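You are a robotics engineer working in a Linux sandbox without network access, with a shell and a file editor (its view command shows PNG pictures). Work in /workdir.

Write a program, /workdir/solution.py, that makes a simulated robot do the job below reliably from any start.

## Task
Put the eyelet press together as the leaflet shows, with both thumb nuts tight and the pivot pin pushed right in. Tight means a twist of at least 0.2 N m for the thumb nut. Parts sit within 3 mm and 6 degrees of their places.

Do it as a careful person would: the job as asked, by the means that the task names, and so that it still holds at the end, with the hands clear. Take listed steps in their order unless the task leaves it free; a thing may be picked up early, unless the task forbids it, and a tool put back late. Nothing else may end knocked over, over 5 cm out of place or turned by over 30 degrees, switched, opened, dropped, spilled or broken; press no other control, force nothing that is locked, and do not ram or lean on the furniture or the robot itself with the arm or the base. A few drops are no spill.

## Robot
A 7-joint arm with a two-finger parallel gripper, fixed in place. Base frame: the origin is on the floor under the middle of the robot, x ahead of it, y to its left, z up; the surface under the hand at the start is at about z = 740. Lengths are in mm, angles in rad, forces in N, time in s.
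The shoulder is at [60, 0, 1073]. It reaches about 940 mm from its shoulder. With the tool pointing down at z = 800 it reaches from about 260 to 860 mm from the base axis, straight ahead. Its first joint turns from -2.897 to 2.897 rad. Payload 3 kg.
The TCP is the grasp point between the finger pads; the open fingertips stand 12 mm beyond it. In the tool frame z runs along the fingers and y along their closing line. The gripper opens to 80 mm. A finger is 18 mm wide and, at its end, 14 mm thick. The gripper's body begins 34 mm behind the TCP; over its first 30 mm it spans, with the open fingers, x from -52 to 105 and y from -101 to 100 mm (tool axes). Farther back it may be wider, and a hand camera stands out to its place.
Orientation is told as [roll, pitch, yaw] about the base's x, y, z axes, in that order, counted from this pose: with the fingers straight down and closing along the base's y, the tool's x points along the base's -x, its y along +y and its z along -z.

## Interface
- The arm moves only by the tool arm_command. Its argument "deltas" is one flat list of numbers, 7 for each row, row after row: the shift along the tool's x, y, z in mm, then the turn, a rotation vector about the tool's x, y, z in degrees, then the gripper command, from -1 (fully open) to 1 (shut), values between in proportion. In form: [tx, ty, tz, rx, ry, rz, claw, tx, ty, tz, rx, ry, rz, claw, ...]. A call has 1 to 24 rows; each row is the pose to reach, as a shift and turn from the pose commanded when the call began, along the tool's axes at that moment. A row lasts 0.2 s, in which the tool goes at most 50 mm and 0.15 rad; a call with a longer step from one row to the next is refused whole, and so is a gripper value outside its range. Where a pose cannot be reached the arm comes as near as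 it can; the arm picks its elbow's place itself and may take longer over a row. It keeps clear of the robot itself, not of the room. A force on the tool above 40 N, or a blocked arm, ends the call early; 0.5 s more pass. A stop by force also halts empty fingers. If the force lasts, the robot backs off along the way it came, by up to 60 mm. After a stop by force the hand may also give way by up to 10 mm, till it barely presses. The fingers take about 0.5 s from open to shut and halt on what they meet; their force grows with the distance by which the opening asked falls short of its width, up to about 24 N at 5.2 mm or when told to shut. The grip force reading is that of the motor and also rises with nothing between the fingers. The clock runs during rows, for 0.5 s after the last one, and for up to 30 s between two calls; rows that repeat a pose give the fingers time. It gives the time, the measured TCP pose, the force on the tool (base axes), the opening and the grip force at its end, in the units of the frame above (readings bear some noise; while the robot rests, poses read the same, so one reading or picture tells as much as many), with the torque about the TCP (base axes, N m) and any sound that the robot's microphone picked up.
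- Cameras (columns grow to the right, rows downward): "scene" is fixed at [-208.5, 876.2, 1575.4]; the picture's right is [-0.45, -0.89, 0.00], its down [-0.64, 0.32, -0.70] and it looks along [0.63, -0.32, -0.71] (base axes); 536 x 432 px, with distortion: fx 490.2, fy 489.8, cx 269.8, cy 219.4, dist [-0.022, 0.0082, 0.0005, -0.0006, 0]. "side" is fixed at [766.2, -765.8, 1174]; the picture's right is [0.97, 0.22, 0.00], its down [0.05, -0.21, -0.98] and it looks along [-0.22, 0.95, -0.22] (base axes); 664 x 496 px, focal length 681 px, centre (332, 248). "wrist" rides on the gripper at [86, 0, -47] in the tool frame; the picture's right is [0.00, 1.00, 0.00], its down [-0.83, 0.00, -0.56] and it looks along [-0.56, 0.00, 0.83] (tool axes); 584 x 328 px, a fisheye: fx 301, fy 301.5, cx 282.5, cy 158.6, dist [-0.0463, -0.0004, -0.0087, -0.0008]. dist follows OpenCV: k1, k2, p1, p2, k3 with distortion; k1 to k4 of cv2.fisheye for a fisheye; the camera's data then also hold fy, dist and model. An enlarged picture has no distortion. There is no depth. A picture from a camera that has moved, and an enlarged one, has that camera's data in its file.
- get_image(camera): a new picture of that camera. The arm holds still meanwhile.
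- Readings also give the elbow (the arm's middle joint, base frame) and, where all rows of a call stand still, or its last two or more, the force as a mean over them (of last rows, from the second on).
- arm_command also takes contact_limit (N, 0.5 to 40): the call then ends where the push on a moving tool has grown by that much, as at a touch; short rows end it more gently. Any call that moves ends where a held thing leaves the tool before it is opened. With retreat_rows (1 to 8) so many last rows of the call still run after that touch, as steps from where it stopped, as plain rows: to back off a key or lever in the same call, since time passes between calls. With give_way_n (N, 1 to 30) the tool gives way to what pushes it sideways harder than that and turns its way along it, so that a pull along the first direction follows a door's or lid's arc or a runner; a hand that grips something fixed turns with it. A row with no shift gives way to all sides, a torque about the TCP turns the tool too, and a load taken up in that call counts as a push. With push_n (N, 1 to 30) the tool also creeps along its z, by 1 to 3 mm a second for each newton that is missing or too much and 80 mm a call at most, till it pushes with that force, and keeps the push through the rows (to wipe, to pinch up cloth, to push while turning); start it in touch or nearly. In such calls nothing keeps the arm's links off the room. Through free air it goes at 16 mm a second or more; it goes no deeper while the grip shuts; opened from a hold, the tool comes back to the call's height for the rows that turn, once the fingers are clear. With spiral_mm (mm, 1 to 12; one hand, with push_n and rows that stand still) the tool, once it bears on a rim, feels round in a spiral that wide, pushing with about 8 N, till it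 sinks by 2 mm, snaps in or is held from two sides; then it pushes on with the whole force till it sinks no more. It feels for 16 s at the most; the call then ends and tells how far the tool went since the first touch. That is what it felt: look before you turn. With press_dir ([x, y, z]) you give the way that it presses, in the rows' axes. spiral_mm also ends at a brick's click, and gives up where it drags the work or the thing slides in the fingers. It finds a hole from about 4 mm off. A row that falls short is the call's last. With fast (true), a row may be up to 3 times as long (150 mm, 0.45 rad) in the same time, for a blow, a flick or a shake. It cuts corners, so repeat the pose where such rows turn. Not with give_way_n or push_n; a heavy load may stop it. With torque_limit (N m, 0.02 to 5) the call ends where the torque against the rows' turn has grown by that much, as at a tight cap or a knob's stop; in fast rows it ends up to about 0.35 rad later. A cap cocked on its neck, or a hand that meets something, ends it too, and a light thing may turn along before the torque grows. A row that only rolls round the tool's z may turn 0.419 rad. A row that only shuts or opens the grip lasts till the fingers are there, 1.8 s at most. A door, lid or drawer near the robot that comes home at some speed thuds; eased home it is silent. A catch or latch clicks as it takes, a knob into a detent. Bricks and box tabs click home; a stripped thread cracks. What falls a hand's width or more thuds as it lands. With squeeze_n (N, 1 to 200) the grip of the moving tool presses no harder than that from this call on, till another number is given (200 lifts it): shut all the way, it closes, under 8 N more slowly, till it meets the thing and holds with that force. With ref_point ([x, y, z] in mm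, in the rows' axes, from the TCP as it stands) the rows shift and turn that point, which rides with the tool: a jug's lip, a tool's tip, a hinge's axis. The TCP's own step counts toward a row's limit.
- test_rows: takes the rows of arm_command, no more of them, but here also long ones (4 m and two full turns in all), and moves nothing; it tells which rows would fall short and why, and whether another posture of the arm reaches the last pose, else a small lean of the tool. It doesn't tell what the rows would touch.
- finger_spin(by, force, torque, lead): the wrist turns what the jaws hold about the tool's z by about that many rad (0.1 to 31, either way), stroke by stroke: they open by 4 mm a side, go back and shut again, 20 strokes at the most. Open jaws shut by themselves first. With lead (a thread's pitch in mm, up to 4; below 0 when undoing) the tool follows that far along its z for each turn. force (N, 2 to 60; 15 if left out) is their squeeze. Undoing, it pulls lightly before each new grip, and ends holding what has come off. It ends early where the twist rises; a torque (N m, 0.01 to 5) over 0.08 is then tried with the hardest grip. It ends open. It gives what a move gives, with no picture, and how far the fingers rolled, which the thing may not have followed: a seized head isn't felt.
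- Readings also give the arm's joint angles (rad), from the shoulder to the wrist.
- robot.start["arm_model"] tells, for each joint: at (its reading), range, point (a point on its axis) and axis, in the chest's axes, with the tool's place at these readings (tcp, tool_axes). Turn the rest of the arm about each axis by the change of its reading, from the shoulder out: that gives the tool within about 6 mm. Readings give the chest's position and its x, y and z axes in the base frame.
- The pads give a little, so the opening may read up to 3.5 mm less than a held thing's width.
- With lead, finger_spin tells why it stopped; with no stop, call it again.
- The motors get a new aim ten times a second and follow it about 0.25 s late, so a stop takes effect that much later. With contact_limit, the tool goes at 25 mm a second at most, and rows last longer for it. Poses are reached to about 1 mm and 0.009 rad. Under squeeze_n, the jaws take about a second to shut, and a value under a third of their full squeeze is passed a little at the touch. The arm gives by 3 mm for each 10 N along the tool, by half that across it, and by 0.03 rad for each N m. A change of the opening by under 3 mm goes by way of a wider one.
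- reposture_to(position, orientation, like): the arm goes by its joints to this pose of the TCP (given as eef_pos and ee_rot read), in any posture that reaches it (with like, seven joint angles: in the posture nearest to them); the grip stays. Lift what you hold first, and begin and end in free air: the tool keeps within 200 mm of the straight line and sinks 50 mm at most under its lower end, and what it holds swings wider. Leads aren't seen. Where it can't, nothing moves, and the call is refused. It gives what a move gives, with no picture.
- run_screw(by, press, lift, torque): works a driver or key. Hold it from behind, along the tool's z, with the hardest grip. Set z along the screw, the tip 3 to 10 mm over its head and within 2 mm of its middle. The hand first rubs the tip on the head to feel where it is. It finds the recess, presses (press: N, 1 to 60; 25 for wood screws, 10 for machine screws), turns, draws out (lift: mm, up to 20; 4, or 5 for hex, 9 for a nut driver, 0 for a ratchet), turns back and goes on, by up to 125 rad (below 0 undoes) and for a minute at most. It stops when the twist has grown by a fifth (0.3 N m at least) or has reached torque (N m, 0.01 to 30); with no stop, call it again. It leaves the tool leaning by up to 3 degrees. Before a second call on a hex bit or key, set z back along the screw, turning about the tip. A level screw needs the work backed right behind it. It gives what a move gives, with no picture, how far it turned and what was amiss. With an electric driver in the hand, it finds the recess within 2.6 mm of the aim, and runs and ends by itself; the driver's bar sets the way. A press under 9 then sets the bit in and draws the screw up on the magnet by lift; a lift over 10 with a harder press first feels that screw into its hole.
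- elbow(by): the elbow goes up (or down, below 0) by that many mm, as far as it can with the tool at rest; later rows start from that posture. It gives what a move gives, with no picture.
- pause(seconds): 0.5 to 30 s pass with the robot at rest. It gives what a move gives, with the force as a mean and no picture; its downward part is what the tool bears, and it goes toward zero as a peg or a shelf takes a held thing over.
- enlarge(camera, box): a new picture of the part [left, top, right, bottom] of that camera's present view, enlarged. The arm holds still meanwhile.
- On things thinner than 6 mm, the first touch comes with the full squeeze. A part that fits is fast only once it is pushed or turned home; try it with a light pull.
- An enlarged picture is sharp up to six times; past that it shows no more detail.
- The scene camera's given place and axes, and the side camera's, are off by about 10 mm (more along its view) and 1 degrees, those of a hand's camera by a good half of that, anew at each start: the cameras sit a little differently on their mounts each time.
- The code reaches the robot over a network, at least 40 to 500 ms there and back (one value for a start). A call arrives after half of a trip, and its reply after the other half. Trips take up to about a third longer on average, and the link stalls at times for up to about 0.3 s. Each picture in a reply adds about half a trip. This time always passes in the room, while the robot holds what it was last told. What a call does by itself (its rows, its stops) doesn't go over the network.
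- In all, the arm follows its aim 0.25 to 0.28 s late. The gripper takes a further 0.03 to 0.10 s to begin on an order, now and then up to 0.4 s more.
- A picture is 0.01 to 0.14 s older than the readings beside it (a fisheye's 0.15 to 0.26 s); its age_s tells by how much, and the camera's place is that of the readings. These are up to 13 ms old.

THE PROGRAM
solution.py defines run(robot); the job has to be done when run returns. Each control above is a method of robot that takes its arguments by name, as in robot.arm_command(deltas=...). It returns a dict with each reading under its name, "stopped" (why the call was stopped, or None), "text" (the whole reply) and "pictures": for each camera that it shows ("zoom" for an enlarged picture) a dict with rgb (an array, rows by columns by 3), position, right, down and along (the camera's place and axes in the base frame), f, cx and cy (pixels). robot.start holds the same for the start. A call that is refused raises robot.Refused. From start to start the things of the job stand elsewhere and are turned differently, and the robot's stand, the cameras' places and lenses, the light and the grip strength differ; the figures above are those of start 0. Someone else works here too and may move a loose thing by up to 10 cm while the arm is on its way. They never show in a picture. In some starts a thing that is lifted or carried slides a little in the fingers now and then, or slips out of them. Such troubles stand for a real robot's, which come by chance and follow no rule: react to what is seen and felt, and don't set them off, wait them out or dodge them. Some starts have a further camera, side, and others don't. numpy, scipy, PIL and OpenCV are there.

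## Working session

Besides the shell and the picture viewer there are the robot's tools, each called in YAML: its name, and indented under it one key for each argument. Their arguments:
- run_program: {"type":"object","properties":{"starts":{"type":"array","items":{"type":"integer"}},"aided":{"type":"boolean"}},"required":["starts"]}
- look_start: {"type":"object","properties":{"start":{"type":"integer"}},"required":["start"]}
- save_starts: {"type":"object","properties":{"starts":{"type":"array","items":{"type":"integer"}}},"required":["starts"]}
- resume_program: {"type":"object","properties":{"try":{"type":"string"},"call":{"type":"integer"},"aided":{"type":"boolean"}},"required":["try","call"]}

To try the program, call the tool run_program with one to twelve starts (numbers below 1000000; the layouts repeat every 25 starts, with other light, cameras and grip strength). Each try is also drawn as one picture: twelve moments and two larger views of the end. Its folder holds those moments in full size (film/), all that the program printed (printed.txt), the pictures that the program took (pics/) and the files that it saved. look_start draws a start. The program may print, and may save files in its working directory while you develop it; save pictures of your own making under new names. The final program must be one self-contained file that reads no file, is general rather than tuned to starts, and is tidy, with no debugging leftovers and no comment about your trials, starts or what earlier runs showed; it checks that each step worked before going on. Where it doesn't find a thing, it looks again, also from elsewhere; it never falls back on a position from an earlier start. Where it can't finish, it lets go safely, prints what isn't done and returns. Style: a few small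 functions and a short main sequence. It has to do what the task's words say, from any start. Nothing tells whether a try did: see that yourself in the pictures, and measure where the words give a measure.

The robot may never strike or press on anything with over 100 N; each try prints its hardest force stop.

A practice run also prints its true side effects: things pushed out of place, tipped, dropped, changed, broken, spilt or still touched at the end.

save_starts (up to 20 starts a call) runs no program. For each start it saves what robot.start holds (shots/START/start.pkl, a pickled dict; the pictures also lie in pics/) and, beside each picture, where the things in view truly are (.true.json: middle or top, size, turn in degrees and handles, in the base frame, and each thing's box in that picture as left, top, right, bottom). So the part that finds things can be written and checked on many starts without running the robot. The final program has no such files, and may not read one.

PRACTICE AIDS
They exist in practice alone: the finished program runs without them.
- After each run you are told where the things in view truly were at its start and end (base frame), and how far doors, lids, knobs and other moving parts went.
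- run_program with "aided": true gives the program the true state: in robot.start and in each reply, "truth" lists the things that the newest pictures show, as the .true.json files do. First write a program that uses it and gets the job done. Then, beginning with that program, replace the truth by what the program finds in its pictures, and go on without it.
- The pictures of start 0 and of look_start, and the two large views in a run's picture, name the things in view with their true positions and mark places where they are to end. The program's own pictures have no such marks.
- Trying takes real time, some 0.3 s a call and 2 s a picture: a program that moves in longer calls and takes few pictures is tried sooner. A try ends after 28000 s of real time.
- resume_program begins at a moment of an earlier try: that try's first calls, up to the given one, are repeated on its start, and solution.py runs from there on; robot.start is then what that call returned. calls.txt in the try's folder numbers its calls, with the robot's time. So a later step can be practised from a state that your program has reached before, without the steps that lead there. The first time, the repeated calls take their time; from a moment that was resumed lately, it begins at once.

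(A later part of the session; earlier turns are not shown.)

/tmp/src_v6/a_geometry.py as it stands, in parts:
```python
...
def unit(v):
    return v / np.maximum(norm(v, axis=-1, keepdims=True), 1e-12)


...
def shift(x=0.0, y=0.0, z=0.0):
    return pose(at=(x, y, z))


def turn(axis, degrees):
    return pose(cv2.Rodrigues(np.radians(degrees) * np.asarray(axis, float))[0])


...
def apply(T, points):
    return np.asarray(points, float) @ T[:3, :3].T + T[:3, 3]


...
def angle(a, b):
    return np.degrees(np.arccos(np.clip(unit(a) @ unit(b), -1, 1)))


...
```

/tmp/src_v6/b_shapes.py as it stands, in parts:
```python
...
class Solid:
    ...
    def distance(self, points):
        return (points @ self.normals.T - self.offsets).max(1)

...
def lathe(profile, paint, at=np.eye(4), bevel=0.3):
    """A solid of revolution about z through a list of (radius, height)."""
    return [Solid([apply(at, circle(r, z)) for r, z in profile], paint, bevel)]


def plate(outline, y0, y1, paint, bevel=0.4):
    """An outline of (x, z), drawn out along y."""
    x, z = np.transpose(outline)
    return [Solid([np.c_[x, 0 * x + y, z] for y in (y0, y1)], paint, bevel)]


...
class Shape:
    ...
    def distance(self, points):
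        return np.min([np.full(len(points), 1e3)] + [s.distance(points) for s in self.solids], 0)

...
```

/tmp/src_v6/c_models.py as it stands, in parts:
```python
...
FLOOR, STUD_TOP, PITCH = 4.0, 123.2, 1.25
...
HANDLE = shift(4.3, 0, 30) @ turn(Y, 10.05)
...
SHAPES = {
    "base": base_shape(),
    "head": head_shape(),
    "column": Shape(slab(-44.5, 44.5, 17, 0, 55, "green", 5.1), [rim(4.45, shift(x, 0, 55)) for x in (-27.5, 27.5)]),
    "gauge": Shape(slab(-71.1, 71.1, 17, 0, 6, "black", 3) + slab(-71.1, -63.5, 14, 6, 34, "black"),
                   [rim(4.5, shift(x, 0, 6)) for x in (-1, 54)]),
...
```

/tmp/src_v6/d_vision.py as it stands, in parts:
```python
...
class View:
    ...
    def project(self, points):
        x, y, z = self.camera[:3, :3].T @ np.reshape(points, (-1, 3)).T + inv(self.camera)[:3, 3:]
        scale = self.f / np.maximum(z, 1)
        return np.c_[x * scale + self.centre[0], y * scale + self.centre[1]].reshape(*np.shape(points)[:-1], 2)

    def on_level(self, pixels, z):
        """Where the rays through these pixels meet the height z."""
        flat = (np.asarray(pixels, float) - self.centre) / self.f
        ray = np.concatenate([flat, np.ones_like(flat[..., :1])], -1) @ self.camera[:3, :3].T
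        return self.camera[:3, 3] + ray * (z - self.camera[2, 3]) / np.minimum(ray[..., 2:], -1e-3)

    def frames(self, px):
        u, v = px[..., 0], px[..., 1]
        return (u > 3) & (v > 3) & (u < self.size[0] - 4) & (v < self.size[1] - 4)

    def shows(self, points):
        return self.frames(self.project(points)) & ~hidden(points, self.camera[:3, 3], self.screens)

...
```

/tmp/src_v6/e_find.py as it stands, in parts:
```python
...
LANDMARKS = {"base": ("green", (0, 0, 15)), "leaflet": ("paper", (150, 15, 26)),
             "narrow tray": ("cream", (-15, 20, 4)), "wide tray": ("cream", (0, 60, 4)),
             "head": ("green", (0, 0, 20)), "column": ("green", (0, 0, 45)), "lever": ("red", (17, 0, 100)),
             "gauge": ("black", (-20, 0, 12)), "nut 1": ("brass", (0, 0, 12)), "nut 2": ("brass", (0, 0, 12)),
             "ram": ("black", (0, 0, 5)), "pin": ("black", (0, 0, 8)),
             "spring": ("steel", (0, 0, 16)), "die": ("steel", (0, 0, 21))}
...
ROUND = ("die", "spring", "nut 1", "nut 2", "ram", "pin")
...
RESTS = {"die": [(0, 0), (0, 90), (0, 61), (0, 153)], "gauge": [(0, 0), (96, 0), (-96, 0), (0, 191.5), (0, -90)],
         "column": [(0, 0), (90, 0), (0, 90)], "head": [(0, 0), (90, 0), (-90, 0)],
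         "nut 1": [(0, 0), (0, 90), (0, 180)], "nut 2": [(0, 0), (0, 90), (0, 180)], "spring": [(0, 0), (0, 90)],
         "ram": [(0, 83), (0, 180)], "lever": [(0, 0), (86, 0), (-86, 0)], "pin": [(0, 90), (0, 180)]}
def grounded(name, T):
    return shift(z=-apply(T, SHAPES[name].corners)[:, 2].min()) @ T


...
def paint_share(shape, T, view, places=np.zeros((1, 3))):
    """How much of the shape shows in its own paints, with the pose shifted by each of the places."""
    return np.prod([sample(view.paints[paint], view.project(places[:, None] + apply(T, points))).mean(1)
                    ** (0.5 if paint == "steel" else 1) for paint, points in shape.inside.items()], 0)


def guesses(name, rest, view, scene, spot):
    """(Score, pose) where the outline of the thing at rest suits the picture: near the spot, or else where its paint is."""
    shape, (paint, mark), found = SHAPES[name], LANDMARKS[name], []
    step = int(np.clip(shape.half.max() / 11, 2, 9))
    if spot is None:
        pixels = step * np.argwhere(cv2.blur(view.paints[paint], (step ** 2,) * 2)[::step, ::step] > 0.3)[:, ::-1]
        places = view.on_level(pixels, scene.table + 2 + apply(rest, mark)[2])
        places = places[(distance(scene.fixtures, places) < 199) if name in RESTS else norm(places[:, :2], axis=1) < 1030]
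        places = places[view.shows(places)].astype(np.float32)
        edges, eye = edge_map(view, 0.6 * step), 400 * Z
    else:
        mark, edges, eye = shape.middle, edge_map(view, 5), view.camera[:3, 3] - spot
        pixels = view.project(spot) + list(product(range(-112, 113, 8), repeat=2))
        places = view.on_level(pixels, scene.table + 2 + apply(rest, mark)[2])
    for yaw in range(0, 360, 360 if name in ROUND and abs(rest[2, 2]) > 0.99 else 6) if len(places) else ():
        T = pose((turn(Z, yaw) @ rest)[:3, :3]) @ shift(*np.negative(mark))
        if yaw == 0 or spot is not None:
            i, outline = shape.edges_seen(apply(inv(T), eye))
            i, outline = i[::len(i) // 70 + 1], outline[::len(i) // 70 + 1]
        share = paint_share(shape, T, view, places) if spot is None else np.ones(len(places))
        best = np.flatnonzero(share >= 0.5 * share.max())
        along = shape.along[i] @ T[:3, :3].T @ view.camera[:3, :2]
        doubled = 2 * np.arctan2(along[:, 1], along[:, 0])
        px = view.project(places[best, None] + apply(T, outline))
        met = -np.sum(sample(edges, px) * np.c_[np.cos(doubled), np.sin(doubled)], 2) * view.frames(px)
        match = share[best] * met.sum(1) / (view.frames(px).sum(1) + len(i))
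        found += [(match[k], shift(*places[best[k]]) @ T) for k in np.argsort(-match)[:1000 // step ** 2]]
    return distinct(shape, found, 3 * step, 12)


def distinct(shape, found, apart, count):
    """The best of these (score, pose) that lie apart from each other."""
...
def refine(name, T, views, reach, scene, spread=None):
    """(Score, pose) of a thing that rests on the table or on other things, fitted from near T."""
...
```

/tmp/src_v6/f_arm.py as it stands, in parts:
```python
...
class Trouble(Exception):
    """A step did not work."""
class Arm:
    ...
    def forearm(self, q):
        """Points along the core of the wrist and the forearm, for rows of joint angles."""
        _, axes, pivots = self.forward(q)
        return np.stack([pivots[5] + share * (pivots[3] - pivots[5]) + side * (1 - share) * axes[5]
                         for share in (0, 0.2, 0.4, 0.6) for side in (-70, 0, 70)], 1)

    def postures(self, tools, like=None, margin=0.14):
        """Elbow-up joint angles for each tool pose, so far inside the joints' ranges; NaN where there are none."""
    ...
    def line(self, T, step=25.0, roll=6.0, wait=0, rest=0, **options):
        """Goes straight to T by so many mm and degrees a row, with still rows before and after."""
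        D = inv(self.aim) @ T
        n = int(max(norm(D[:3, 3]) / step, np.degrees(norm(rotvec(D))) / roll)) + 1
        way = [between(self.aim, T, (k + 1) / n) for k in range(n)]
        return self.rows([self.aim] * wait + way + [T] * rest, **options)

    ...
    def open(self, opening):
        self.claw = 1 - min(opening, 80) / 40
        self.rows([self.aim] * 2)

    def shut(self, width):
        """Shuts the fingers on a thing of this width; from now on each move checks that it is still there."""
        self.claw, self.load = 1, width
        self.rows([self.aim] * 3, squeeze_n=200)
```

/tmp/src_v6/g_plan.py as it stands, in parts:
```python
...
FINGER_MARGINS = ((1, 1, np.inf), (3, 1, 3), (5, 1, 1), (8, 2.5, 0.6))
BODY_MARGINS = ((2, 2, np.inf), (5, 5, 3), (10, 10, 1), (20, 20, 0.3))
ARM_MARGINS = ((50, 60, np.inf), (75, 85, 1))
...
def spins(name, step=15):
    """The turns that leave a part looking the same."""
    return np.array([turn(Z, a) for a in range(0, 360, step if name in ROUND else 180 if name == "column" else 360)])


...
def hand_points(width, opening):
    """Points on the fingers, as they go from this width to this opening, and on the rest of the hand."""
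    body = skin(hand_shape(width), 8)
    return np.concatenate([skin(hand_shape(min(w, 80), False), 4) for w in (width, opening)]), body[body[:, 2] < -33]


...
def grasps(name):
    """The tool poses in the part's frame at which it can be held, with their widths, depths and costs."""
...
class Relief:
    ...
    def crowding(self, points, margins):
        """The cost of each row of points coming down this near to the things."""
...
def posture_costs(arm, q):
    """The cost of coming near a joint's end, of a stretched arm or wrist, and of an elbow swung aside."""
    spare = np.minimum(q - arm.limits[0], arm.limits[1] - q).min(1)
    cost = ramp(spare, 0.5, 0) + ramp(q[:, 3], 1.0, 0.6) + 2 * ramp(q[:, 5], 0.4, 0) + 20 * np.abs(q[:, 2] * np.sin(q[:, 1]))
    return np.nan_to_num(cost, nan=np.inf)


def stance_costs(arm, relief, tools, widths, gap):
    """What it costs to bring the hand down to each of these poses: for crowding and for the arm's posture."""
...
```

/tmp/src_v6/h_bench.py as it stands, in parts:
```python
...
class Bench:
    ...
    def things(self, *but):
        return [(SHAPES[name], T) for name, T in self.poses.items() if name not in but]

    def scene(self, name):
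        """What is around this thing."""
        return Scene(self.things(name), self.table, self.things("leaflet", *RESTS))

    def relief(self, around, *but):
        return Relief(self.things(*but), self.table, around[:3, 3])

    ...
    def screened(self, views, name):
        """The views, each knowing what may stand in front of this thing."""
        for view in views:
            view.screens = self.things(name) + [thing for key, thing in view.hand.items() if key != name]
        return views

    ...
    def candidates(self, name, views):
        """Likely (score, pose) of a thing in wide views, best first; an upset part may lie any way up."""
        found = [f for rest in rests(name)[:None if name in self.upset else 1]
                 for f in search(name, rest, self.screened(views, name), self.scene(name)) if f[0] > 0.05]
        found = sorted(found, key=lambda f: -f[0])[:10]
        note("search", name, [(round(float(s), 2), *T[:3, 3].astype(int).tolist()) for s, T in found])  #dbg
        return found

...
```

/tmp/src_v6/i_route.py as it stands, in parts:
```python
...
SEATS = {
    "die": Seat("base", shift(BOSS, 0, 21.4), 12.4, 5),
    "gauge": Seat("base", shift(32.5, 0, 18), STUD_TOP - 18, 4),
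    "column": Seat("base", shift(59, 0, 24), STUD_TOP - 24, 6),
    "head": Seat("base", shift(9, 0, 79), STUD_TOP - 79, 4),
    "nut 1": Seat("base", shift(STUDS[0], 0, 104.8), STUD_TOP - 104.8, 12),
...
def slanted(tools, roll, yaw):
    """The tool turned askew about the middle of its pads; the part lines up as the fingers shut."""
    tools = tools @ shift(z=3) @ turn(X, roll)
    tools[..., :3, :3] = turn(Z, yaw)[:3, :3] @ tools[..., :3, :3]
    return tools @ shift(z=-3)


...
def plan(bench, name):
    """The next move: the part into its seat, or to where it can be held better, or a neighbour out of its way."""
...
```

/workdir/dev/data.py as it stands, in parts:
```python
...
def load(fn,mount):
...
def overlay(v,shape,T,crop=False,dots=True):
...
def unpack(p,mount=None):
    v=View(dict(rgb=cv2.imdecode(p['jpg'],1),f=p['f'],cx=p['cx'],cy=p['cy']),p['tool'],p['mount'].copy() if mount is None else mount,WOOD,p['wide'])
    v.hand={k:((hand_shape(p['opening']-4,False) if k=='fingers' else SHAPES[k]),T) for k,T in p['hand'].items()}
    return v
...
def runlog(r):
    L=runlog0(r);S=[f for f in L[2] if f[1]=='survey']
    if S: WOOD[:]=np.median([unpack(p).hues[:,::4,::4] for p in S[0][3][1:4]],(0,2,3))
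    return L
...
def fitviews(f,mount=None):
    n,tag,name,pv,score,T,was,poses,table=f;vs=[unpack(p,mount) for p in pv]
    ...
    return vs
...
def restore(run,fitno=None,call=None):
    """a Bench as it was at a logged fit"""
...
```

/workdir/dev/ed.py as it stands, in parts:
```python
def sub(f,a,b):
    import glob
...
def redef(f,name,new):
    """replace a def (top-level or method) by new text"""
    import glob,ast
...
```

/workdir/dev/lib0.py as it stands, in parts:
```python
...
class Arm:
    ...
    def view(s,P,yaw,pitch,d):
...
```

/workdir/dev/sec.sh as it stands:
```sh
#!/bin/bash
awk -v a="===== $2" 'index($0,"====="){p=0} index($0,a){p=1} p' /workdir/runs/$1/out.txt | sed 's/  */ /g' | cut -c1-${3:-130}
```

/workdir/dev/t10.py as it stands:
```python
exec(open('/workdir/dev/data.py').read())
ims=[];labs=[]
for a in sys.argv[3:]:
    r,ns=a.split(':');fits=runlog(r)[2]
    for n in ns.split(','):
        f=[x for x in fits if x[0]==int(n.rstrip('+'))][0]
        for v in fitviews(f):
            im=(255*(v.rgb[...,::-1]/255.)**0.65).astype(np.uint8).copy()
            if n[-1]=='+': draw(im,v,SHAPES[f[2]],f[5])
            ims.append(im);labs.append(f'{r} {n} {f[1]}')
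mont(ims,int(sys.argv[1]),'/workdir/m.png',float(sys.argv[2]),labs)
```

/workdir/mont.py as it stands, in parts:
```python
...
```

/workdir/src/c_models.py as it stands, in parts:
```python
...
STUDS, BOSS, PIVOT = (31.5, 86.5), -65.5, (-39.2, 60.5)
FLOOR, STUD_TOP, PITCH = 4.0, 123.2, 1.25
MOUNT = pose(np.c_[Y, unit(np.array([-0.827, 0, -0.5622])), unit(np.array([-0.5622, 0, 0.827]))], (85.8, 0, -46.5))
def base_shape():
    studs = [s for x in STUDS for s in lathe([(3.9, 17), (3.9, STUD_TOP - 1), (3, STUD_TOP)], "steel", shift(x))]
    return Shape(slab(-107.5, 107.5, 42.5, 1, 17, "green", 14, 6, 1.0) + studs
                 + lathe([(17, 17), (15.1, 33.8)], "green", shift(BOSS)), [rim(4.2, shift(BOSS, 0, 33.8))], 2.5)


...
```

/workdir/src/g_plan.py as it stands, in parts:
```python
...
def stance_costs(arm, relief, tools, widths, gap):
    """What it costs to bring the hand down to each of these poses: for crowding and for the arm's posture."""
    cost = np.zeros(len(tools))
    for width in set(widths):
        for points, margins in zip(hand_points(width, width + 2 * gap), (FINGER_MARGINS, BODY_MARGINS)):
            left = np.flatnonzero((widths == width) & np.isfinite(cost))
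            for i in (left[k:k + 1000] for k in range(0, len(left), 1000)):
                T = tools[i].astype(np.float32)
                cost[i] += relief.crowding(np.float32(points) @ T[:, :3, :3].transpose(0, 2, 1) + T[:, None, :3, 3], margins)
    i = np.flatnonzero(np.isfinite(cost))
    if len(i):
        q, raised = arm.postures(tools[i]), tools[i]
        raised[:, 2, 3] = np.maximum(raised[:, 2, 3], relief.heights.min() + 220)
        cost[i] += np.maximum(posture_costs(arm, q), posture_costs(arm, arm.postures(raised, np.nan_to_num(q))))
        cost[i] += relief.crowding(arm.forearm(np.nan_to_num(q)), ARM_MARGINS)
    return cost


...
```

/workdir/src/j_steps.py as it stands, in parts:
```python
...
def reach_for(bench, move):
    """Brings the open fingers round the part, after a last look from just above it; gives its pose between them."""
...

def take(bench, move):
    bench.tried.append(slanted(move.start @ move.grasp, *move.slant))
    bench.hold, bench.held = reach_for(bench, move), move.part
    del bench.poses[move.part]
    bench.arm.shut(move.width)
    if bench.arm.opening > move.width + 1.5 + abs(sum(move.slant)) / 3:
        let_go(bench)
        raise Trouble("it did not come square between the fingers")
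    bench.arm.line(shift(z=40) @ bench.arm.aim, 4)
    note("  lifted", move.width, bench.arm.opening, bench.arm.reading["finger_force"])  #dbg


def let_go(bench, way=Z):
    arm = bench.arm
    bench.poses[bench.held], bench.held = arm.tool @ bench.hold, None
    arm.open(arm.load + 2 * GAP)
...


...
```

```bash
cd /workdir && sh dev/sec.sh 022_start93 die 180 | tail -14; python - <<'EOF'
import pickle,numpy as np,glob
st,log,fits,states=pickle.load(open('/workdir/runs/022_start93/log.pkl','rb'))
for i in range(74,83):
    n,k,r=log[i]
    if 'eef_pos' in r: print(i+1,n,r['eef_pos'],r['ee_rot'],r['wrist_force'],r['grip_width'],{a:b for a,b in k.items() if a!='deltas' and n=='arm_command'},np.round(k.get('deltas',[])[-7:],1),[(t['centre'],t['tilt']) for t in r['truth'] if 'die' in t['name']])
print(log[79][2]['text'])
EOF
python dev/t10.py 2 1 022_start93:8,9 2>&1 | tail -1; ls runs/022_start93/film | head -20
```

```text
43 93s search die [(0.33, 637, 160, 738), (0.11, 240, 607, 742), (0.09, 684, 317, 743), (0.07, 340, 897, 738)]
47 103s [4] identify die score 0.45 at [638.45 159.99 753.47]
47 103s [5] survey {'leaflet': [514, 849, 871], 'base': [587, 426, 801], 'narrow tray': [740, 268, 761], 'wide tray': [399, 596, 745], 'head': [400, 597, 779], 'column': [475, 625,
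55 113s [6] locate die score 0.46 moved [-0.35 0.45 0.96] [ 0.22 -0.06 -9.23]
55 113s plan die seat cost 4.16 0.0 0.3 slant (0, 0) 6.0 20 at [ 0. 0. 26.] z [ 0. 0. -1.] x [-1. 0. 0.]
59 133s [7] last die score 0.39 moved [ 0.06 -0.05 0.01] [-0. 0. 0.96]
63 143s down [-0.11 -0.42 0.84]
65 147s lifted 20 18.7 29.3
69 153s [8] press base score 0.4 moved [-0.14 0.18 0.03] [-0.01 0. -0.02]
70 153s [9] hold die score 0.42 moved [-0.24 0.03 -0.38] [ 0.2 -0.01 0. ]
74 163s [10] hold die score 0.46 moved [ 0.01 -0. 0.01] [ 0.16 -0.01 -0.01]
78 169s sink [-0.1 0.1 2.81] [ 0.45 0.37 -0.1 ] 0.18
79 171s sink [-0.35 0.19 2.11] [-3.37 0.39 3.6 ] 0.18
90 191s [11] seated die score 0.57 moved [-0.14 0.43 0.19] [-0.14 0.19 0.01]
75 arm_command [648.5, 448.3, 800.3] [0.0, -0.001, -2.789] [-0.1, 0.1, -0.4] 18.7 {'contact_limit': 5} [-0.  -0.1  8.  -0.2  0.   0.   1. ] [([648.0, 448.0, 790.0], 1)]
76 arm_command [649.1, 448.8, 798.6] [0.012, 0.0, -2.789] [0.0, -0.1, -0.4] 18.7 {} [ 0.4  0.5  1.2  0.  -0.   0.   1. ] [([649.0, 449.0, 788.0], 0)]
77 arm_command [649.4, 448.3, 798.7] [0.01, 0.0, -2.789] [-0.1, 0.2, -0.4] 18.7 {} [-0.2  0.4 -0.1  0.  -0.   0.   1. ] [([650.0, 448.0, 788.0], 0)]
78 arm_command [649.2, 448.0, 787.2] [0.01, 0.0, -2.789] [-0.3, -0.5, -0.1] 18.7 {'push_n': 4, 'give_way_n': 1.5, 'press_dir': [-0.0003901356580531218, -0.0062035499784469355, 0.9999806816943173]} [-0.  0. -0.  0. -0.  0.  1.] [([649.0, 448.0, 777.0], 0)]
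79 arm_command [649.4, 447.9, 786.5] [0.007, 0.004, -2.789] [3.3, 0.8, 3.6] 18.7 {'push_n': 4, 'give_way_n': 1.5, 'press_dir': [0.0005499688091256962, -0.009192884490607955, 0.9999575933053617]} [ 0.  0.  0. -0. -0. -0.  1.] [([649.0, 448.0, 776.0], 1)]
80 arm_command [649.5, 448.2, 786.7] [0.005, 0.002, -2.789] [0.4, -1.2, 0.3] 26.4 {} [ 0.   0.   0.  -0.   0.  -0.   0.2] [([650.0, 447.0, 775.0], 0)]
81 arm_command [648.6, 447.4, 815.9] [0.007, 0.002, -2.791] [-0.2, -0.4, -0.5] 31.5 {} [  0.    0.1 -30.   -0.   -0.    0.    0.2] [([650.0, 447.0, 775.0], 0)]
82 arm_command [649.3, 448.0, 928.6] [0.007, 0.002, -2.791] [0.1, 0.6, -0.2] 31.5 {} [   0.     0.4 -111.6   -0.    -0.     0.     0.2] [([650.0, 447.0, 775.0], 0)]
83 arm_command [649.2, 448.2, 928.5] [0.007, 0.002, -2.791] [0.6, -0.1, -0.3] 79.9 {} [-0.  0.  0. -0. -0.  0. -1.] [([650.0, 447.0, 775.0], 0)]
time_s: 171.9
eef_pos: [649.5, 448.2, 786.7]
ee_rot: [0.005, 0.002, -2.789]
wrist_force: [0.4, -1.2, 0.3]
mean force: [0.35, -0.02, 5.67]
wrist_torque: [-0.03, 0.02, 0.02]
grip_width: 26.4
finger_force: 0.1
joint angles: [0.621, 0.976, 0.04, 1.307, -0.052, 0.859, -2.815]
elbow: [306.6, 183.2, 1185.0]
joints allow a turn about the tool's z of: [5.236, -1.047]
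chest position: [0.1, -0.1, 1072.9]
chest axes: [[1.0, 0.0, 0.0], [0.0, 1.0, 0.0], [0.0, 0.0, 1.0]]
stops so far: 1, the hardest at 40 N
stopped in row 1: the force on the tool passed its limit at 40 N (the readings are from after the stop); the commanded pose is now the measured one
00_0s.png
01_112s.png
02_196s.png
03_429s.png
04_689s.png
05_1195s.png
06_1475s.png
07_2017s.png
08_2533s.png
09_3469s.png
10_4078s.png
11_4699s.png
```

```bash
cd /workdir && python - <<'EOF'
import pickle,glob
for f in sorted(glob.glob('/workdir/runs/0[12]*/log.pkl')):
    if int(f.split('/')[-2][:3])<14: continue
    L=pickle.load(open(f,'rb'));log=L[1]
    for i,l in enumerate(log):
        n,k,r=l[:3]
        s=r.get('stopped') or ''
        if 'passed its limit' in s or 'blocked' in s: print(f.split('/')[-2],i+1,n,s[:70],r['eef_pos'],r['ee_rot'],r['elbow'],[t['centre'] for t in L[0].get('truth',[]) if 'tray' in t['name'] or 'leaf' in t['name']])
EOF
python - <<'EOF'
import cv2,numpy as np
ims=[cv2.resize(cv2.imread(f'/workdir/shots/{s}/pics/000_scene.png'),(400,322)) for s in (0,2,3,4,7,9,10,14,19,21,23,24)]
cv2.imwrite('/workdir/m.png',np.vstack([np.hstack(ims[k:k+4]) for k in (0,4,8)]))
EOF
```

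```text
020_start61 34 reposture_to the arm was blocked; the commanded pose is now the measured one [528.3, -633.7, 1024.9] [-0.007, -0.155, -0.076] [223.0, -236.9, 1227.3] []
020_start61 56 reposture_to the force on the tool passed its limit at 40 N (the readings are from  [622.5, -560.0, 1029.4] [0.019, -0.179, -1.901] [274.6, -199.3, 1212.3] []
020_start61 78 reposture_to the arm was blocked (hand on something outside); the commanded pose is [518.0, -633.4, 1020.5] [0.019, -0.064, -0.584] [229.2, -234.8, 1221.5] []
020_start61 100 reposture_to the arm was blocked (hand on something outside); the commanded pose is [534.2, -631.0, 1021.3] [0.017, -0.106, -0.262] [232.7, -236.6, 1215.0] []
022_start93 80 arm_command stopped in row 1: the force on the tool passed its limit at 40 N (the  [649.5, 448.2, 786.7] [0.005, 0.002, -2.789] [306.6, 183.2, 1185.0] []
```

View /workdir/m.png

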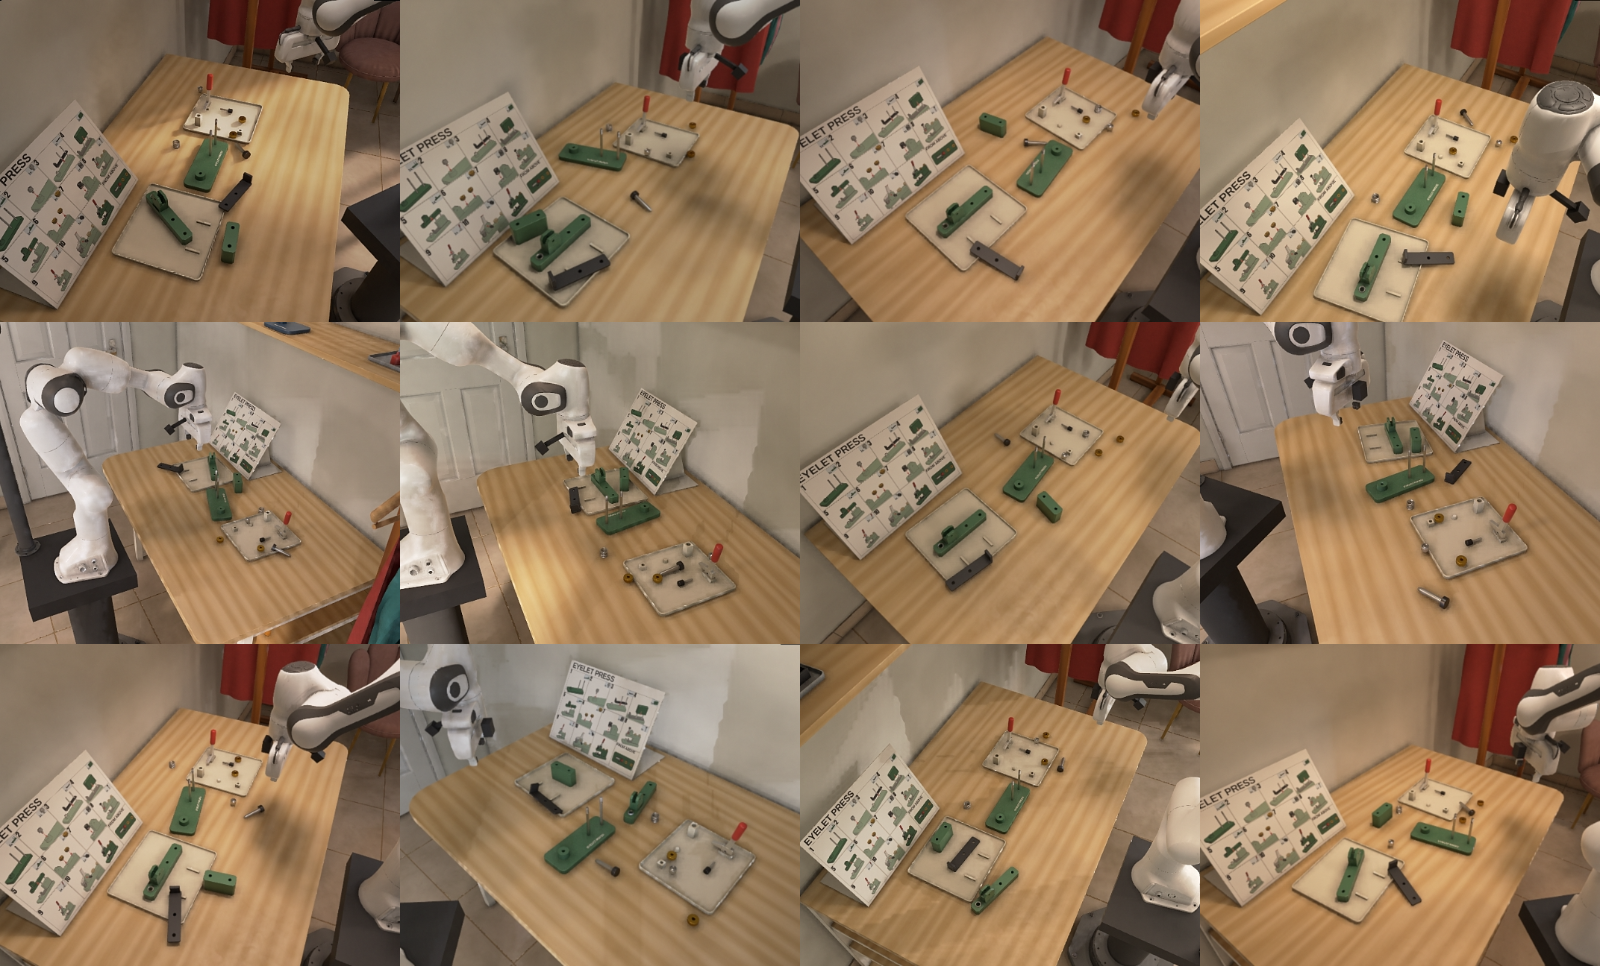

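```bash
cd /workdir && export OMP_NUM_THREADS=1 && ls -la runs/022_start98/log.pkl && cat > /tmp/x.py <<'EOF'
exec(open('/workdir/dev/data.py').read())
st,log,fits,states=runlog('022_start98')
pickle.dump((st,log[:1000],fits[:110],{k:v for k,v in states.items() if k<1000}),open('/workdir/runs/022_start98/log.pkl','wb'))
S=[f for f in fits if f[1]=='survey'];f=S[1];print(f[0],len(f[3]))
vs=[unpack(p) for p in f[3]]
b=restore('022_start98',f[0],900);b.poses.pop('spring',None)
T=shift(627,7,757.5)
ims=[]
for v in b.screened(vs,'spring'):
    if v.frames(v.project(T[:3,3])):
        print(v.shows(apply(T,SHAPES['spring'].points)).mean(),refine('spring',T,[v],3,b.scene('spring'))[0],paint_share(SHAPES['spring'],T,v))
        ims.append(overlay(v,SHAPES['spring'],T,300,False))
cv2.imwrite('/workdir/m.png',np.hstack(ims))
EOF
python /tmp/x.py
```

```text
-rw-r--r-- 1 agent agent 375338458 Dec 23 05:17 runs/022_start98/log.pkl
102 14
0.45208333333333334 0.20025234723740626 [0.51]
0.6072916666666667 0.3452158825503967 [0.76]
0.465625 0.26870517608251343 [0.59]
0.0 0.0 [0.]
0.0 0.0 [0.]
1.0 0.4316548615205099 [0.92]
1.0 0.4477271463552215 [0.92]
```

View /workdir/m.png

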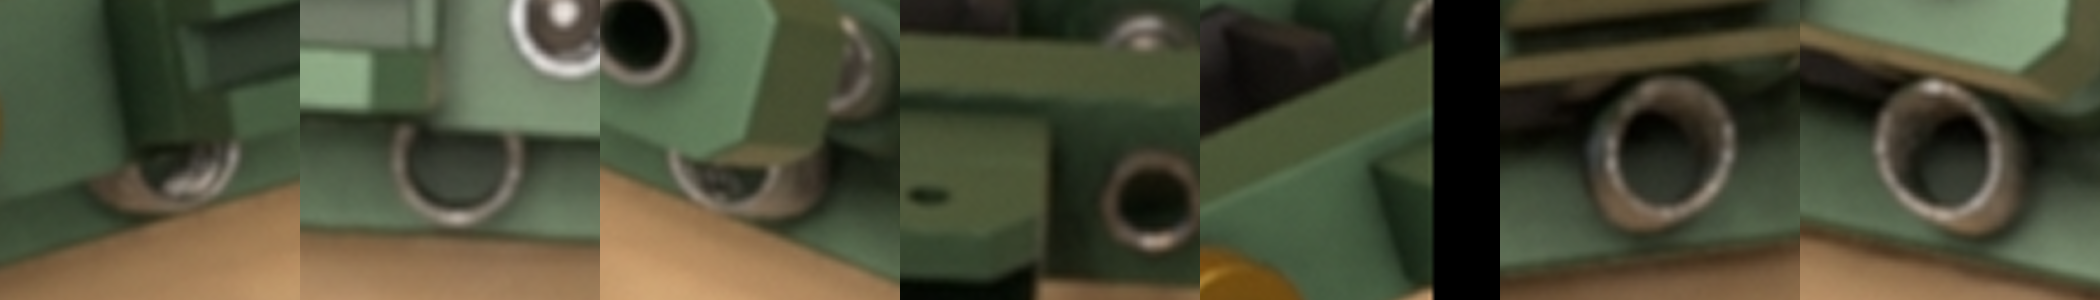

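```bash
cd /workdir && export OMP_NUM_THREADS=1 && cat > /tmp/e.py <<'EOF'
exec(open('/workdir/dev/ed.py').read())
sub('c','FLOOR, STUD_TOP, PITCH = 4.0, 123.2, 1.25','FLOOR, PLATE, STUD_TOP, PITCH = 4.0, 17.0, 123.2, 1.25')
sub('c','lathe([(3.9, 17), (3.9, STUD_TOP - 1)','lathe([(3.9, PLATE), (3.9, STUD_TOP - 1)')
sub('c','42.5, 1, 17, "green"','42.5, 1, PLATE, "green"')
sub('c','lathe([(17, 17), (15.1','lathe([(17, PLATE), (15.1')
sub('e','''def guesses(name''','''def places_at(view, pixels, height, scene):
    """The points that show at these pixels, if they are so high over the table or over the base's plate."""
    low, high = (view.on_level(pixels, scene.table + floor + height) for floor in (FLOOR / 2, PLATE))
    return np.where(distance(scene.fixtures, high - height * Z)[:, None] < 1, high, low)


def guesses(name''')
s=open('/workdir/src/e_find.py').read()
assert s.count('view.on_level(pixels, scene.table + 2 + apply(rest, mark)[2])')==2
open('/workdir/src/e_find.py','w').write(s.replace('view.on_level(pixels, scene.table + 2 + apply(rest, mark)[2])','places_at(view, pixels, apply(rest, mark)[2], scene)'))
EOF
python /tmp/e.py; cat > /tmp/x.py <<'EOF'
exec(open('/workdir/dev/data.py').read())
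st,log,fits,states=runlog('022_start98')
f=fits[102]
vs=[unpack(p) for p in f[3]]
b=restore('022_start98',f[0],900);b.poses.pop('spring',None);b.upset.add('spring')
note=lambda *a:print(*a)
b.candidates('spring',vs[:5]);c=b.candidates('spring',vs[:10])
b.poses['spring']=shift(627,7,757.5)
m=plan(b,'spring');print(m.start@m.grasp)
EOF
python /tmp/x.py; cat dev/t28.py
```

```text
search spring [(0.33, 627, 8, 756), (0.3, 642, 8, 767), (0.25, 618, 3, 769), (0.21, 620, 16, 765), (0.12, 591, -226, 763), (0.11, 554, 106, 743), (0.1, 645, -322, 743), (0.09, 554, -380, 743)]
search spring [(0.33, 627, 8, 756), (0.3, 642, 8, 767), (0.21, 620, 16, 765), (0.11, 584, -226, 764), (0.09, 645, -321, 743), (0.07, 585, -206, 763), (0.05, 590, -212, 759), (0.05, 823, 289, 739)]
plan spring seat cost 2.1970015117104724 inf 3.100062691416622 slant (0, 0) 6.0 23.3 at [ 0.  0. 15.] z [ 0.  0. -1.] x [-1.  0.  0.]
"""round parts rolled against something: can they be taken?"""
exec(open('/workdir/dev/data.py').read())
import types
FO=pickle.load(open('/workdir/dev/found.pkl','rb'))
for s in eval(sys.argv[1]):
    rng=np.random.default_rng(s)
    st=pickle.load(open(f'/workdir/shots/{s}/start.pkl','rb'));b=Bench(types.SimpleNamespace(start=st));b.poses={n:levelled(n,T) for n,T in FO[s].items()};b.table=b.poses['base'][2,3]
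    for n in SEATS:
        line='';t0=time.time()
        for rep in range(5*(n in ROUND and n!='nut 2')):
            fix=b.scene(n).fixtures
            while 1:
                T=b.poses['narrow tray']@shift(rng.uniform(-330,150),rng.uniform(-170,170))@turn(Z,rng.uniform(0,360))@rests(n)[0 if n in('ram','pin') else 1]
                T=shift(z=-gap_under(SHAPES[n],T,b.scene(n)))@T
                p=apply(T,SHAPES[n].points[::2]);p=p[p[:,2]>p[:,2].min()+2]
                if p[:,2].min()<b.table+8 and 0<distance(fix,p).min()<1 and distance(b.things(n),p).min()>0: break
            b.poses[n]=levelled(n,T);c,_,sl,gap=ways_to_take(b,n);k=c.argmin()
            line+=f" {'in' if p[:,2].min()>b.table+4 else 'out'}:{c[k]:.0f}/w{grasps(n)[1][k]:.0f}/g{gap:.0f}"
        if line: print(s,n,len(grasps(n)[0]),line,round(time.time()-t0),'s',flush=True)
        b.poses[n]=seat(b,n);b.built.append(n)Traceback (most recent call last):
  File "/tmp/x.py", line 9, in <module>
    m=plan(b,'spring');print(m.start@m.grasp)
  File "/workdir/src/i_route.py", line 114, in plan
    raise Trouble("there is no way to hold it")
Trouble: there is no way to hold it
```

```bash
cd /workdir && export OMP_NUM_THREADS=1 && cat > /tmp/x.py <<'EOF'
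exec(open('/workdir/dev/data.py').read())
b=restore('022_start98',102,900);b.upset.add('spring')
T=b.poses['spring']=shift(627,7,757.5)
print(inv(b.poses['base'])@T,b.table)
G,w,d,c=grasps('spring');relief=b.relief(T,'spring')
tools=(T@spins('spring',15)@G[:,None]).reshape(-1,4,4)
lean=np.degrees(np.arccos(-tools[:,2,2].clip(-1,1)));tools=tools[lean<62]
for gap in (6,2):
    F,B=hand_points(23.3,23.3+2*gap)
    cf=relief.crowding(np.array([apply(t,F) for t in tools]),FINGER_MARGINS);cb=relief.crowding(np.array([apply(t,B) for t in tools]),BODY_MARGINS)
    ok=np.isfinite(cf+cb);print(len(tools),np.isfinite(cf).sum(),np.isfinite(cb).sum(),ok.sum())
    if ok.any():
        q=b.arm.postures(tools[ok]);print(np.isfinite(q[:,0]).sum());print(np.c_[tools[ok][:,:3,2],q][::max(1,ok.sum()//10)])
EOF
python /tmp/x.py
```

```text
[[ -0.02  -1.    -0.   -47.06]
 [  1.    -0.02   0.    24.59]
 [ -0.    -0.     1.    17.69]
 [  0.     0.     0.     1.  ]] 739.7418378877036
3744 36 21 10
4
[[-0.87  0.   -0.5    nan   nan   nan   nan   nan   nan   nan]
 [-0.87  0.   -0.5    nan   nan   nan   nan   nan   nan   nan]
 [-0.87  0.   -0.5    nan   nan   nan   nan   nan   nan   nan]
 [-0.64  0.   -0.77  0.01  0.93  0.    1.39  0.01  1.52 -3.13]
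 [-0.64  0.   -0.77  0.01  0.93  0.    1.38  0.01  1.52 -3.13]
 [-0.87  0.   -0.5    nan   nan   nan   nan   nan   nan   nan]
 [-0.87  0.   -0.5    nan   nan   nan   nan   nan   nan   nan]
 [-0.87  0.   -0.5    nan   nan   nan   nan   nan   nan   nan]
 [-0.64  0.   -0.77  0.01  0.93  0.    1.39  0.01  1.52 -3.13]
 [-0.64  0.   -0.77  0.01  0.93  0.    1.39  0.01  1.53 -3.13]]
3744 36 21 10
4
[[-0.87  0.   -0.5    nan   nan   nan   nan   nan   nan   nan]
 [-0.87  0.   -0.5    nan   nan   nan   nan   nan   nan   nan]
 [-0.87  0.   -0.5    nan   nan   nan   nan   nan   nan   nan]
 [-0.64  0.   -0.77  0.01  0.93  0.    1.39  0.01  1.52 -3.13]
 [-0.64  0.   -0.77  0.01  0.93  0.    1.38  0.01  1.52 -3.13]
 [-0.87  0.   -0.5    nan   nan   nan   nan   nan   nan   nan]
 [-0.87  0.   -0.5    nan   nan   nan   nan   nan   nan   nan]
 [-0.87  0.   -0.5    nan   nan   nan   nan   nan   nan   nan]
 [-0.64  0.   -0.77  0.01  0.93  0.    1.39  0.01  1.52 -3.13]
 [-0.64  0.   -0.77  0.01  0.93  0.    1.39  0.01  1.53 -3.13]]
```

```bash
cd /workdir && export OMP_NUM_THREADS=1 && cat > /tmp/e.py <<'EOF'
exec(open('/workdir/dev/ed.py').read())
sub('g','''        raised[:, 2, 3] = np.maximum(raised[:, 2, 3], relief.heights.min() + 220)
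''','''        raised[:, :3, 3] += np.maximum(relief.heights.min() + 220 - raised[:, 2, 3:], 0) * (Z - raised[:, :3, 3] * (X + Y) / 2500)
''')
redef('j','take','''def take(bench, move):
    """Picks the part up; where something overhangs it, it is drawn out to the side as well."""
    arm = bench.arm
    bench.tried.append(slanted(move.start @ move.grasp, *move.slant))
    bench.hold, bench.held = reach_for(bench, move), move.part
    del bench.poses[move.part]
    arm.shut(move.width)
    if arm.opening > move.width + 1.5 + abs(sum(move.slant)) / 3:
        let_go(bench)
        raise Trouble("it did not come square between the fingers")
    way_up = apply(move.start, SHAPES[move.part].corners)[:, None] + np.outer((40, 60, 80), Z)
    aside = -25 * unit(arm.aim[:2, 2]) * (distance(bench.things(), way_up).min() < 0)
    arm.line(shift(*aside, 40) @ arm.aim, 4)
    note("  lifted", move.width, arm.opening, arm.reading["finger_force"], aside)  #dbg
''')
EOF
python /tmp/e.py; cat > /tmp/x.py <<'EOF'
exec(open('/workdir/dev/data.py').read())
note=lambda *a:print(*a)
b=restore('022_start98',102,900);b.upset.add('spring')
T=b.poses['spring']=shift(627,7,757.5)
m=plan(b,'spring')
st,log,fits,states=runlog('022_start93')
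pickle.dump((st,log[:1100],fits[:120],{k:v for k,v in states.items() if k<1100}),open('/workdir/runs/022_start93/log.pkl','wb'))
b=restore('022_start93',92,885);b.poses.pop('lever')
vs=fitviews(fits[107]);sc=b.scene('lever');sh=SHAPES['lever'];F=[]
T0=fits[96][5]
for T0 in (fits[96][5],fits[107][5],fits[92][5]):
  for a in range(0,360,15):
    for z in (0,8,16):
      U=shift(z=z)@T0@HANDLE@turn(Z,a)@inv(HANDLE)
      F.append(refine('lever',U,vs,9,sc,[10,10,10,15,15,15]))
F=distinct(sh,F,10,4)
for s,T in F: print(s,apply(T,sh.middle),T[2,:3],apply(T,LANDMARKS['lever'][1]))
print([(fits[k][4],apply(fits[k][5],LANDMARKS['lever'][1]),fits[k][5][2,:3]) for k in (92,96,107)])
cv2.imwrite('/workdir/m.png',np.hstack([overlay(v,sh,F[0][1],400) for v in vs+fitviews(fits[92])]))
pickle.dump(F[0][1],open('/tmp/lever93.pkl','wb'))
EOF
python /tmp/x.py
```

```text
plan spring seat cost 2.1970015117104724 inf 3.100062691416622 slant (0, 0) 6.0 23.3 at [ 0.  0. 15.] z [ 0.  0. -1.] x [-1.  0.  0.]Traceback (most recent call last):
  File "/tmp/x.py", line 5, in <module>
    m=plan(b,'spring')
  File "/workdir/src/i_route.py", line 114, in plan
    raise Trouble("there is no way to hold it")
Trouble: there is no way to hold it
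```

View /workdir/m.png

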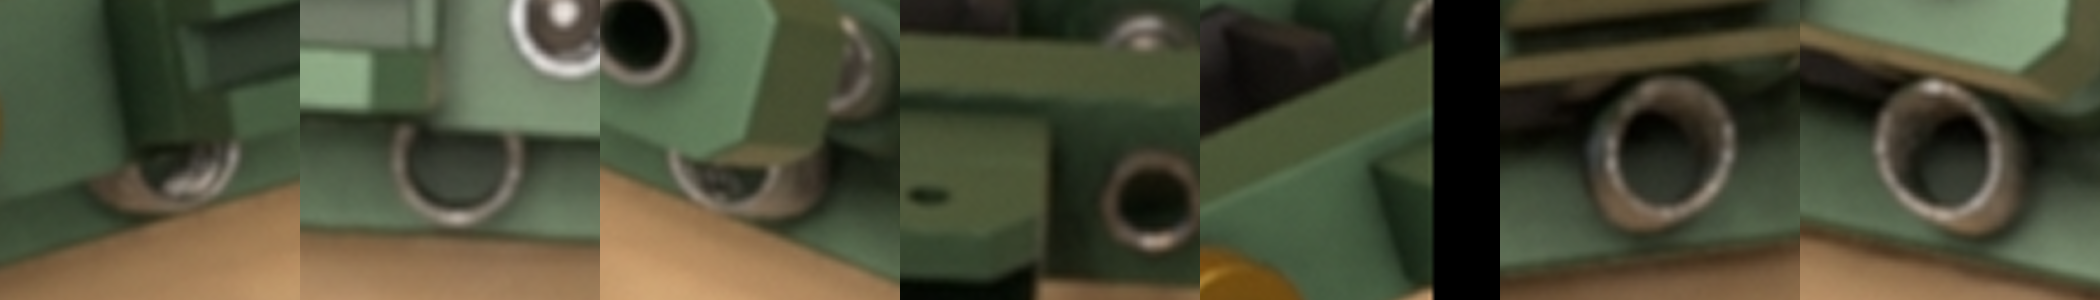

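```bash
cd /workdir && export OMP_NUM_THREADS=1 && cat > /tmp/y.py <<'EOF'
exec(open('/workdir/dev/data.py').read())
b=restore('022_start98',102,900);b.upset.add('spring')
T=b.poses['spring']=shift(627,7,757.5)
G,w,d,c=grasps('spring');relief=b.relief(T,'spring')
tools=(T@spins('spring',15)@G[:,None]).reshape(-1,4,4);W=np.repeat(w,24);D=np.repeat(d,24)
lean=np.degrees(np.arccos(-tools[:,2,2].clip(-1,1)));tools,W,D=tools[lean<62],W[lean<62],D[lean<62]
F,B=hand_points(23.3,35.3)
cf=relief.crowding(np.array([apply(t,F) for t in tools]),FINGER_MARGINS);cb=relief.crowding(np.array([apply(t,B) for t in tools]),BODY_MARGINS)
ok=np.isfinite(cf+cb);q=b.arm.postures(tools[ok])
print(W[ok],D[ok],cf[ok],cb[ok],posture_costs(b.arm,q),relief.crowding(b.arm.forearm(np.nan_to_num(q)),ARM_MARGINS),stance_costs(b.arm,relief,tools[ok],W[ok],6),sep='\n')
t=tools[ok][3]
for z in (50,100,150,200): print(z,b.arm.postures([shift(-z/4,0,z)@t],q[3]))
EOF
python /tmp/y.py; sed -i '/^m=plan/d' /tmp/x.py; python /tmp/x.py
```

```text
[23.3 23.3 23.3 23.3 23.3 23.3 23.3 23.3 23.3 23.3]
[9.5 7.5 5.5 9.5 7.5 8.5 6.5 4.5 7.5 5.5]
[4.6 1.6 0.6 4.6 1.6 4.6 1.6 0.6 4.6 1.6]
[4.3 4.3 1.3 4.3 4.3 4.3 4.3 1.3 4.3 4.3]
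[inf inf inf  0.  0. inf inf inf  0.  0.]
[0. 0. 0. 0. 0. 0. 0. 0. 0. 0.]
[inf inf inf 8.9 5.9 inf inf inf 8.9 5.9]
50 [[ 0.01  0.8   0.    1.49  0.01  1.55 -3.13]]
100 [[ 0.01  0.68  0.    1.56  0.01  1.6  -3.13]]
150 [[ 0.01  0.57  0.    1.61  0.01  1.66 -3.13]]
200 [[ 0.01  0.47  0.    1.63  0.01  1.74 -3.13]]
0.4798156900745389 [865.5  272.93 772.91] [-0.99 -0.    0.13] [840.84 243.77 754.59]
0.19304817075222303 [863.48 267.65 782.71] [-1.    0.01  0.09] [839.28 239.11 762.86]
0.19070496803660766 [878.19 263.43 753.83] [ 0.22 -0.97 -0.11] [840.62 243.9  755.04]
0.178675997498398 [859.4  278.82 769.29] [-0.87  0.48  0.14] [840.91 243.76 754.35]
[(np.float64(0.24047317229921752), array([840.68, 243.8 , 754.38]), array([ 0.25, -0.96, -0.1 ])), (np.float64(0.25892894373239644), array([841.34, 243.7 , 754.35]), array([-0.28,  0.96, -0.02])), (np.float64(0.19055248616113785), array([840.62, 243.9 , 755.04]), array([ 0.22, -0.97, -0.11]))]
```

View /workdir/m.png

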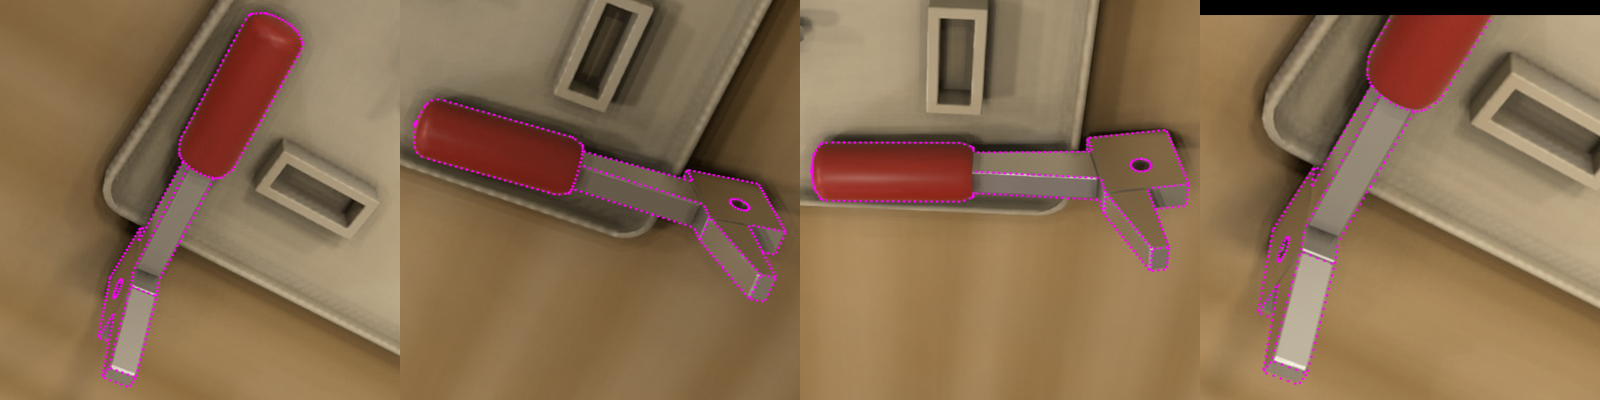

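```bash
cd /workdir && export OMP_NUM_THREADS=1 && cat > /tmp/y.py <<'EOF'
exec(open('/workdir/dev/data.py').read())
from scipy.spatial import ConvexHull
# all stable faces of each part
for n in SEATS:
    if n in ROUND: 
        sh=SHAPES[n];h=[apply(grounded(n,turn(Y,a)),sh.centroid)[2] for a in range(-1,182)]
        print(n,[(a-1,round(h[a],1)) for a in range(1,182) if h[a]<h[a-1] and h[a]<=h[a+1]],RESTS[n]);continue
    sh=SHAPES[n];H=ConvexHull(sh.corners);c=sh.centroid;out=[]
    for e in H.equations:
        d=-(e[:3]@c+e[3]);p=c+d*e[:3]
        if (H.equations[:,:3]@p+H.equations[:,3]).max()<1e-3 and all(angle(e[:3],o[0])>8 for o in out): out.append((e[:3],d))
    print(n,[(round(np.degrees(np.arcsin(-u[1]))),round(np.degrees(np.arctan2(u[0],-u[2]))),round(d,1)) for u,d in sorted(out,key=lambda o:o[1])],RESTS[n])
EOF
python /tmp/y.py | sed 's/np.float64//g'
```

```text
die [(0, (17.4)), (61, (11.2)), (90, (10.0)), (154, (11.4)), (180, (11.7))] [(0, 0), (0, 90), (0, 61), (0, 153)]
gauge [(0, 0, (6.4)), (-84, -180, (16.9)), (84, -180, (16.9)), (0, 168, (17.0)), (0, -90, (57.0))] [(0, 0), (96, 0), (-96, 0), (0, 191.5), (0, -90)]
column [(-90, 0, (17.0)), (90, 180, (17.0)), (0, -180, (27.5)), (0, 0, (27.5)), (0, -90, (44.5)), (0, 90, (44.5))] [(0, 0), (90, 0), (0, 90)]
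head [(-90, 0, (17.0)), (90, 0, (17.0)), (0, 0, (18.5)), (0, 159, (42.7)), (0, -134, (68.1)), (0, -90, (87.9)), (0, 90, (101.1))] [(0, 0), (90, 0), (-90, 0)]
nut 1 [(0, (9.5)), (44, (12.3)), (90, (13.1)), (180, (6.8))] [(0, 0), (0, 90), (0, 180)]
nut 2 [(0, (9.5)), (44, (12.3)), (90, (13.1)), (180, (6.8))] [(0, 0), (0, 90), (0, 180)]
spring [(0, (10.7)), (90, (11.6)), (180, (10.6))] [(0, 0), (0, 90)]
ram [(0, (50.0)), (83, (11.1)), (180, (25.8))] [(0, 83), (0, 180)]
lever [(-86, -26, (9.5)), (86, -26, (9.5)), (0, 84, (17.4)), (0, -117, (25.7)), (0, 0, (63.4)), (0, -26, (66.2))] [(0, 0), (86, 0), (-86, 0)]
pin [(0, (33.6)), (90, (8.0)), (180, (12.5))] [(0, 90), (0, 180)]
```

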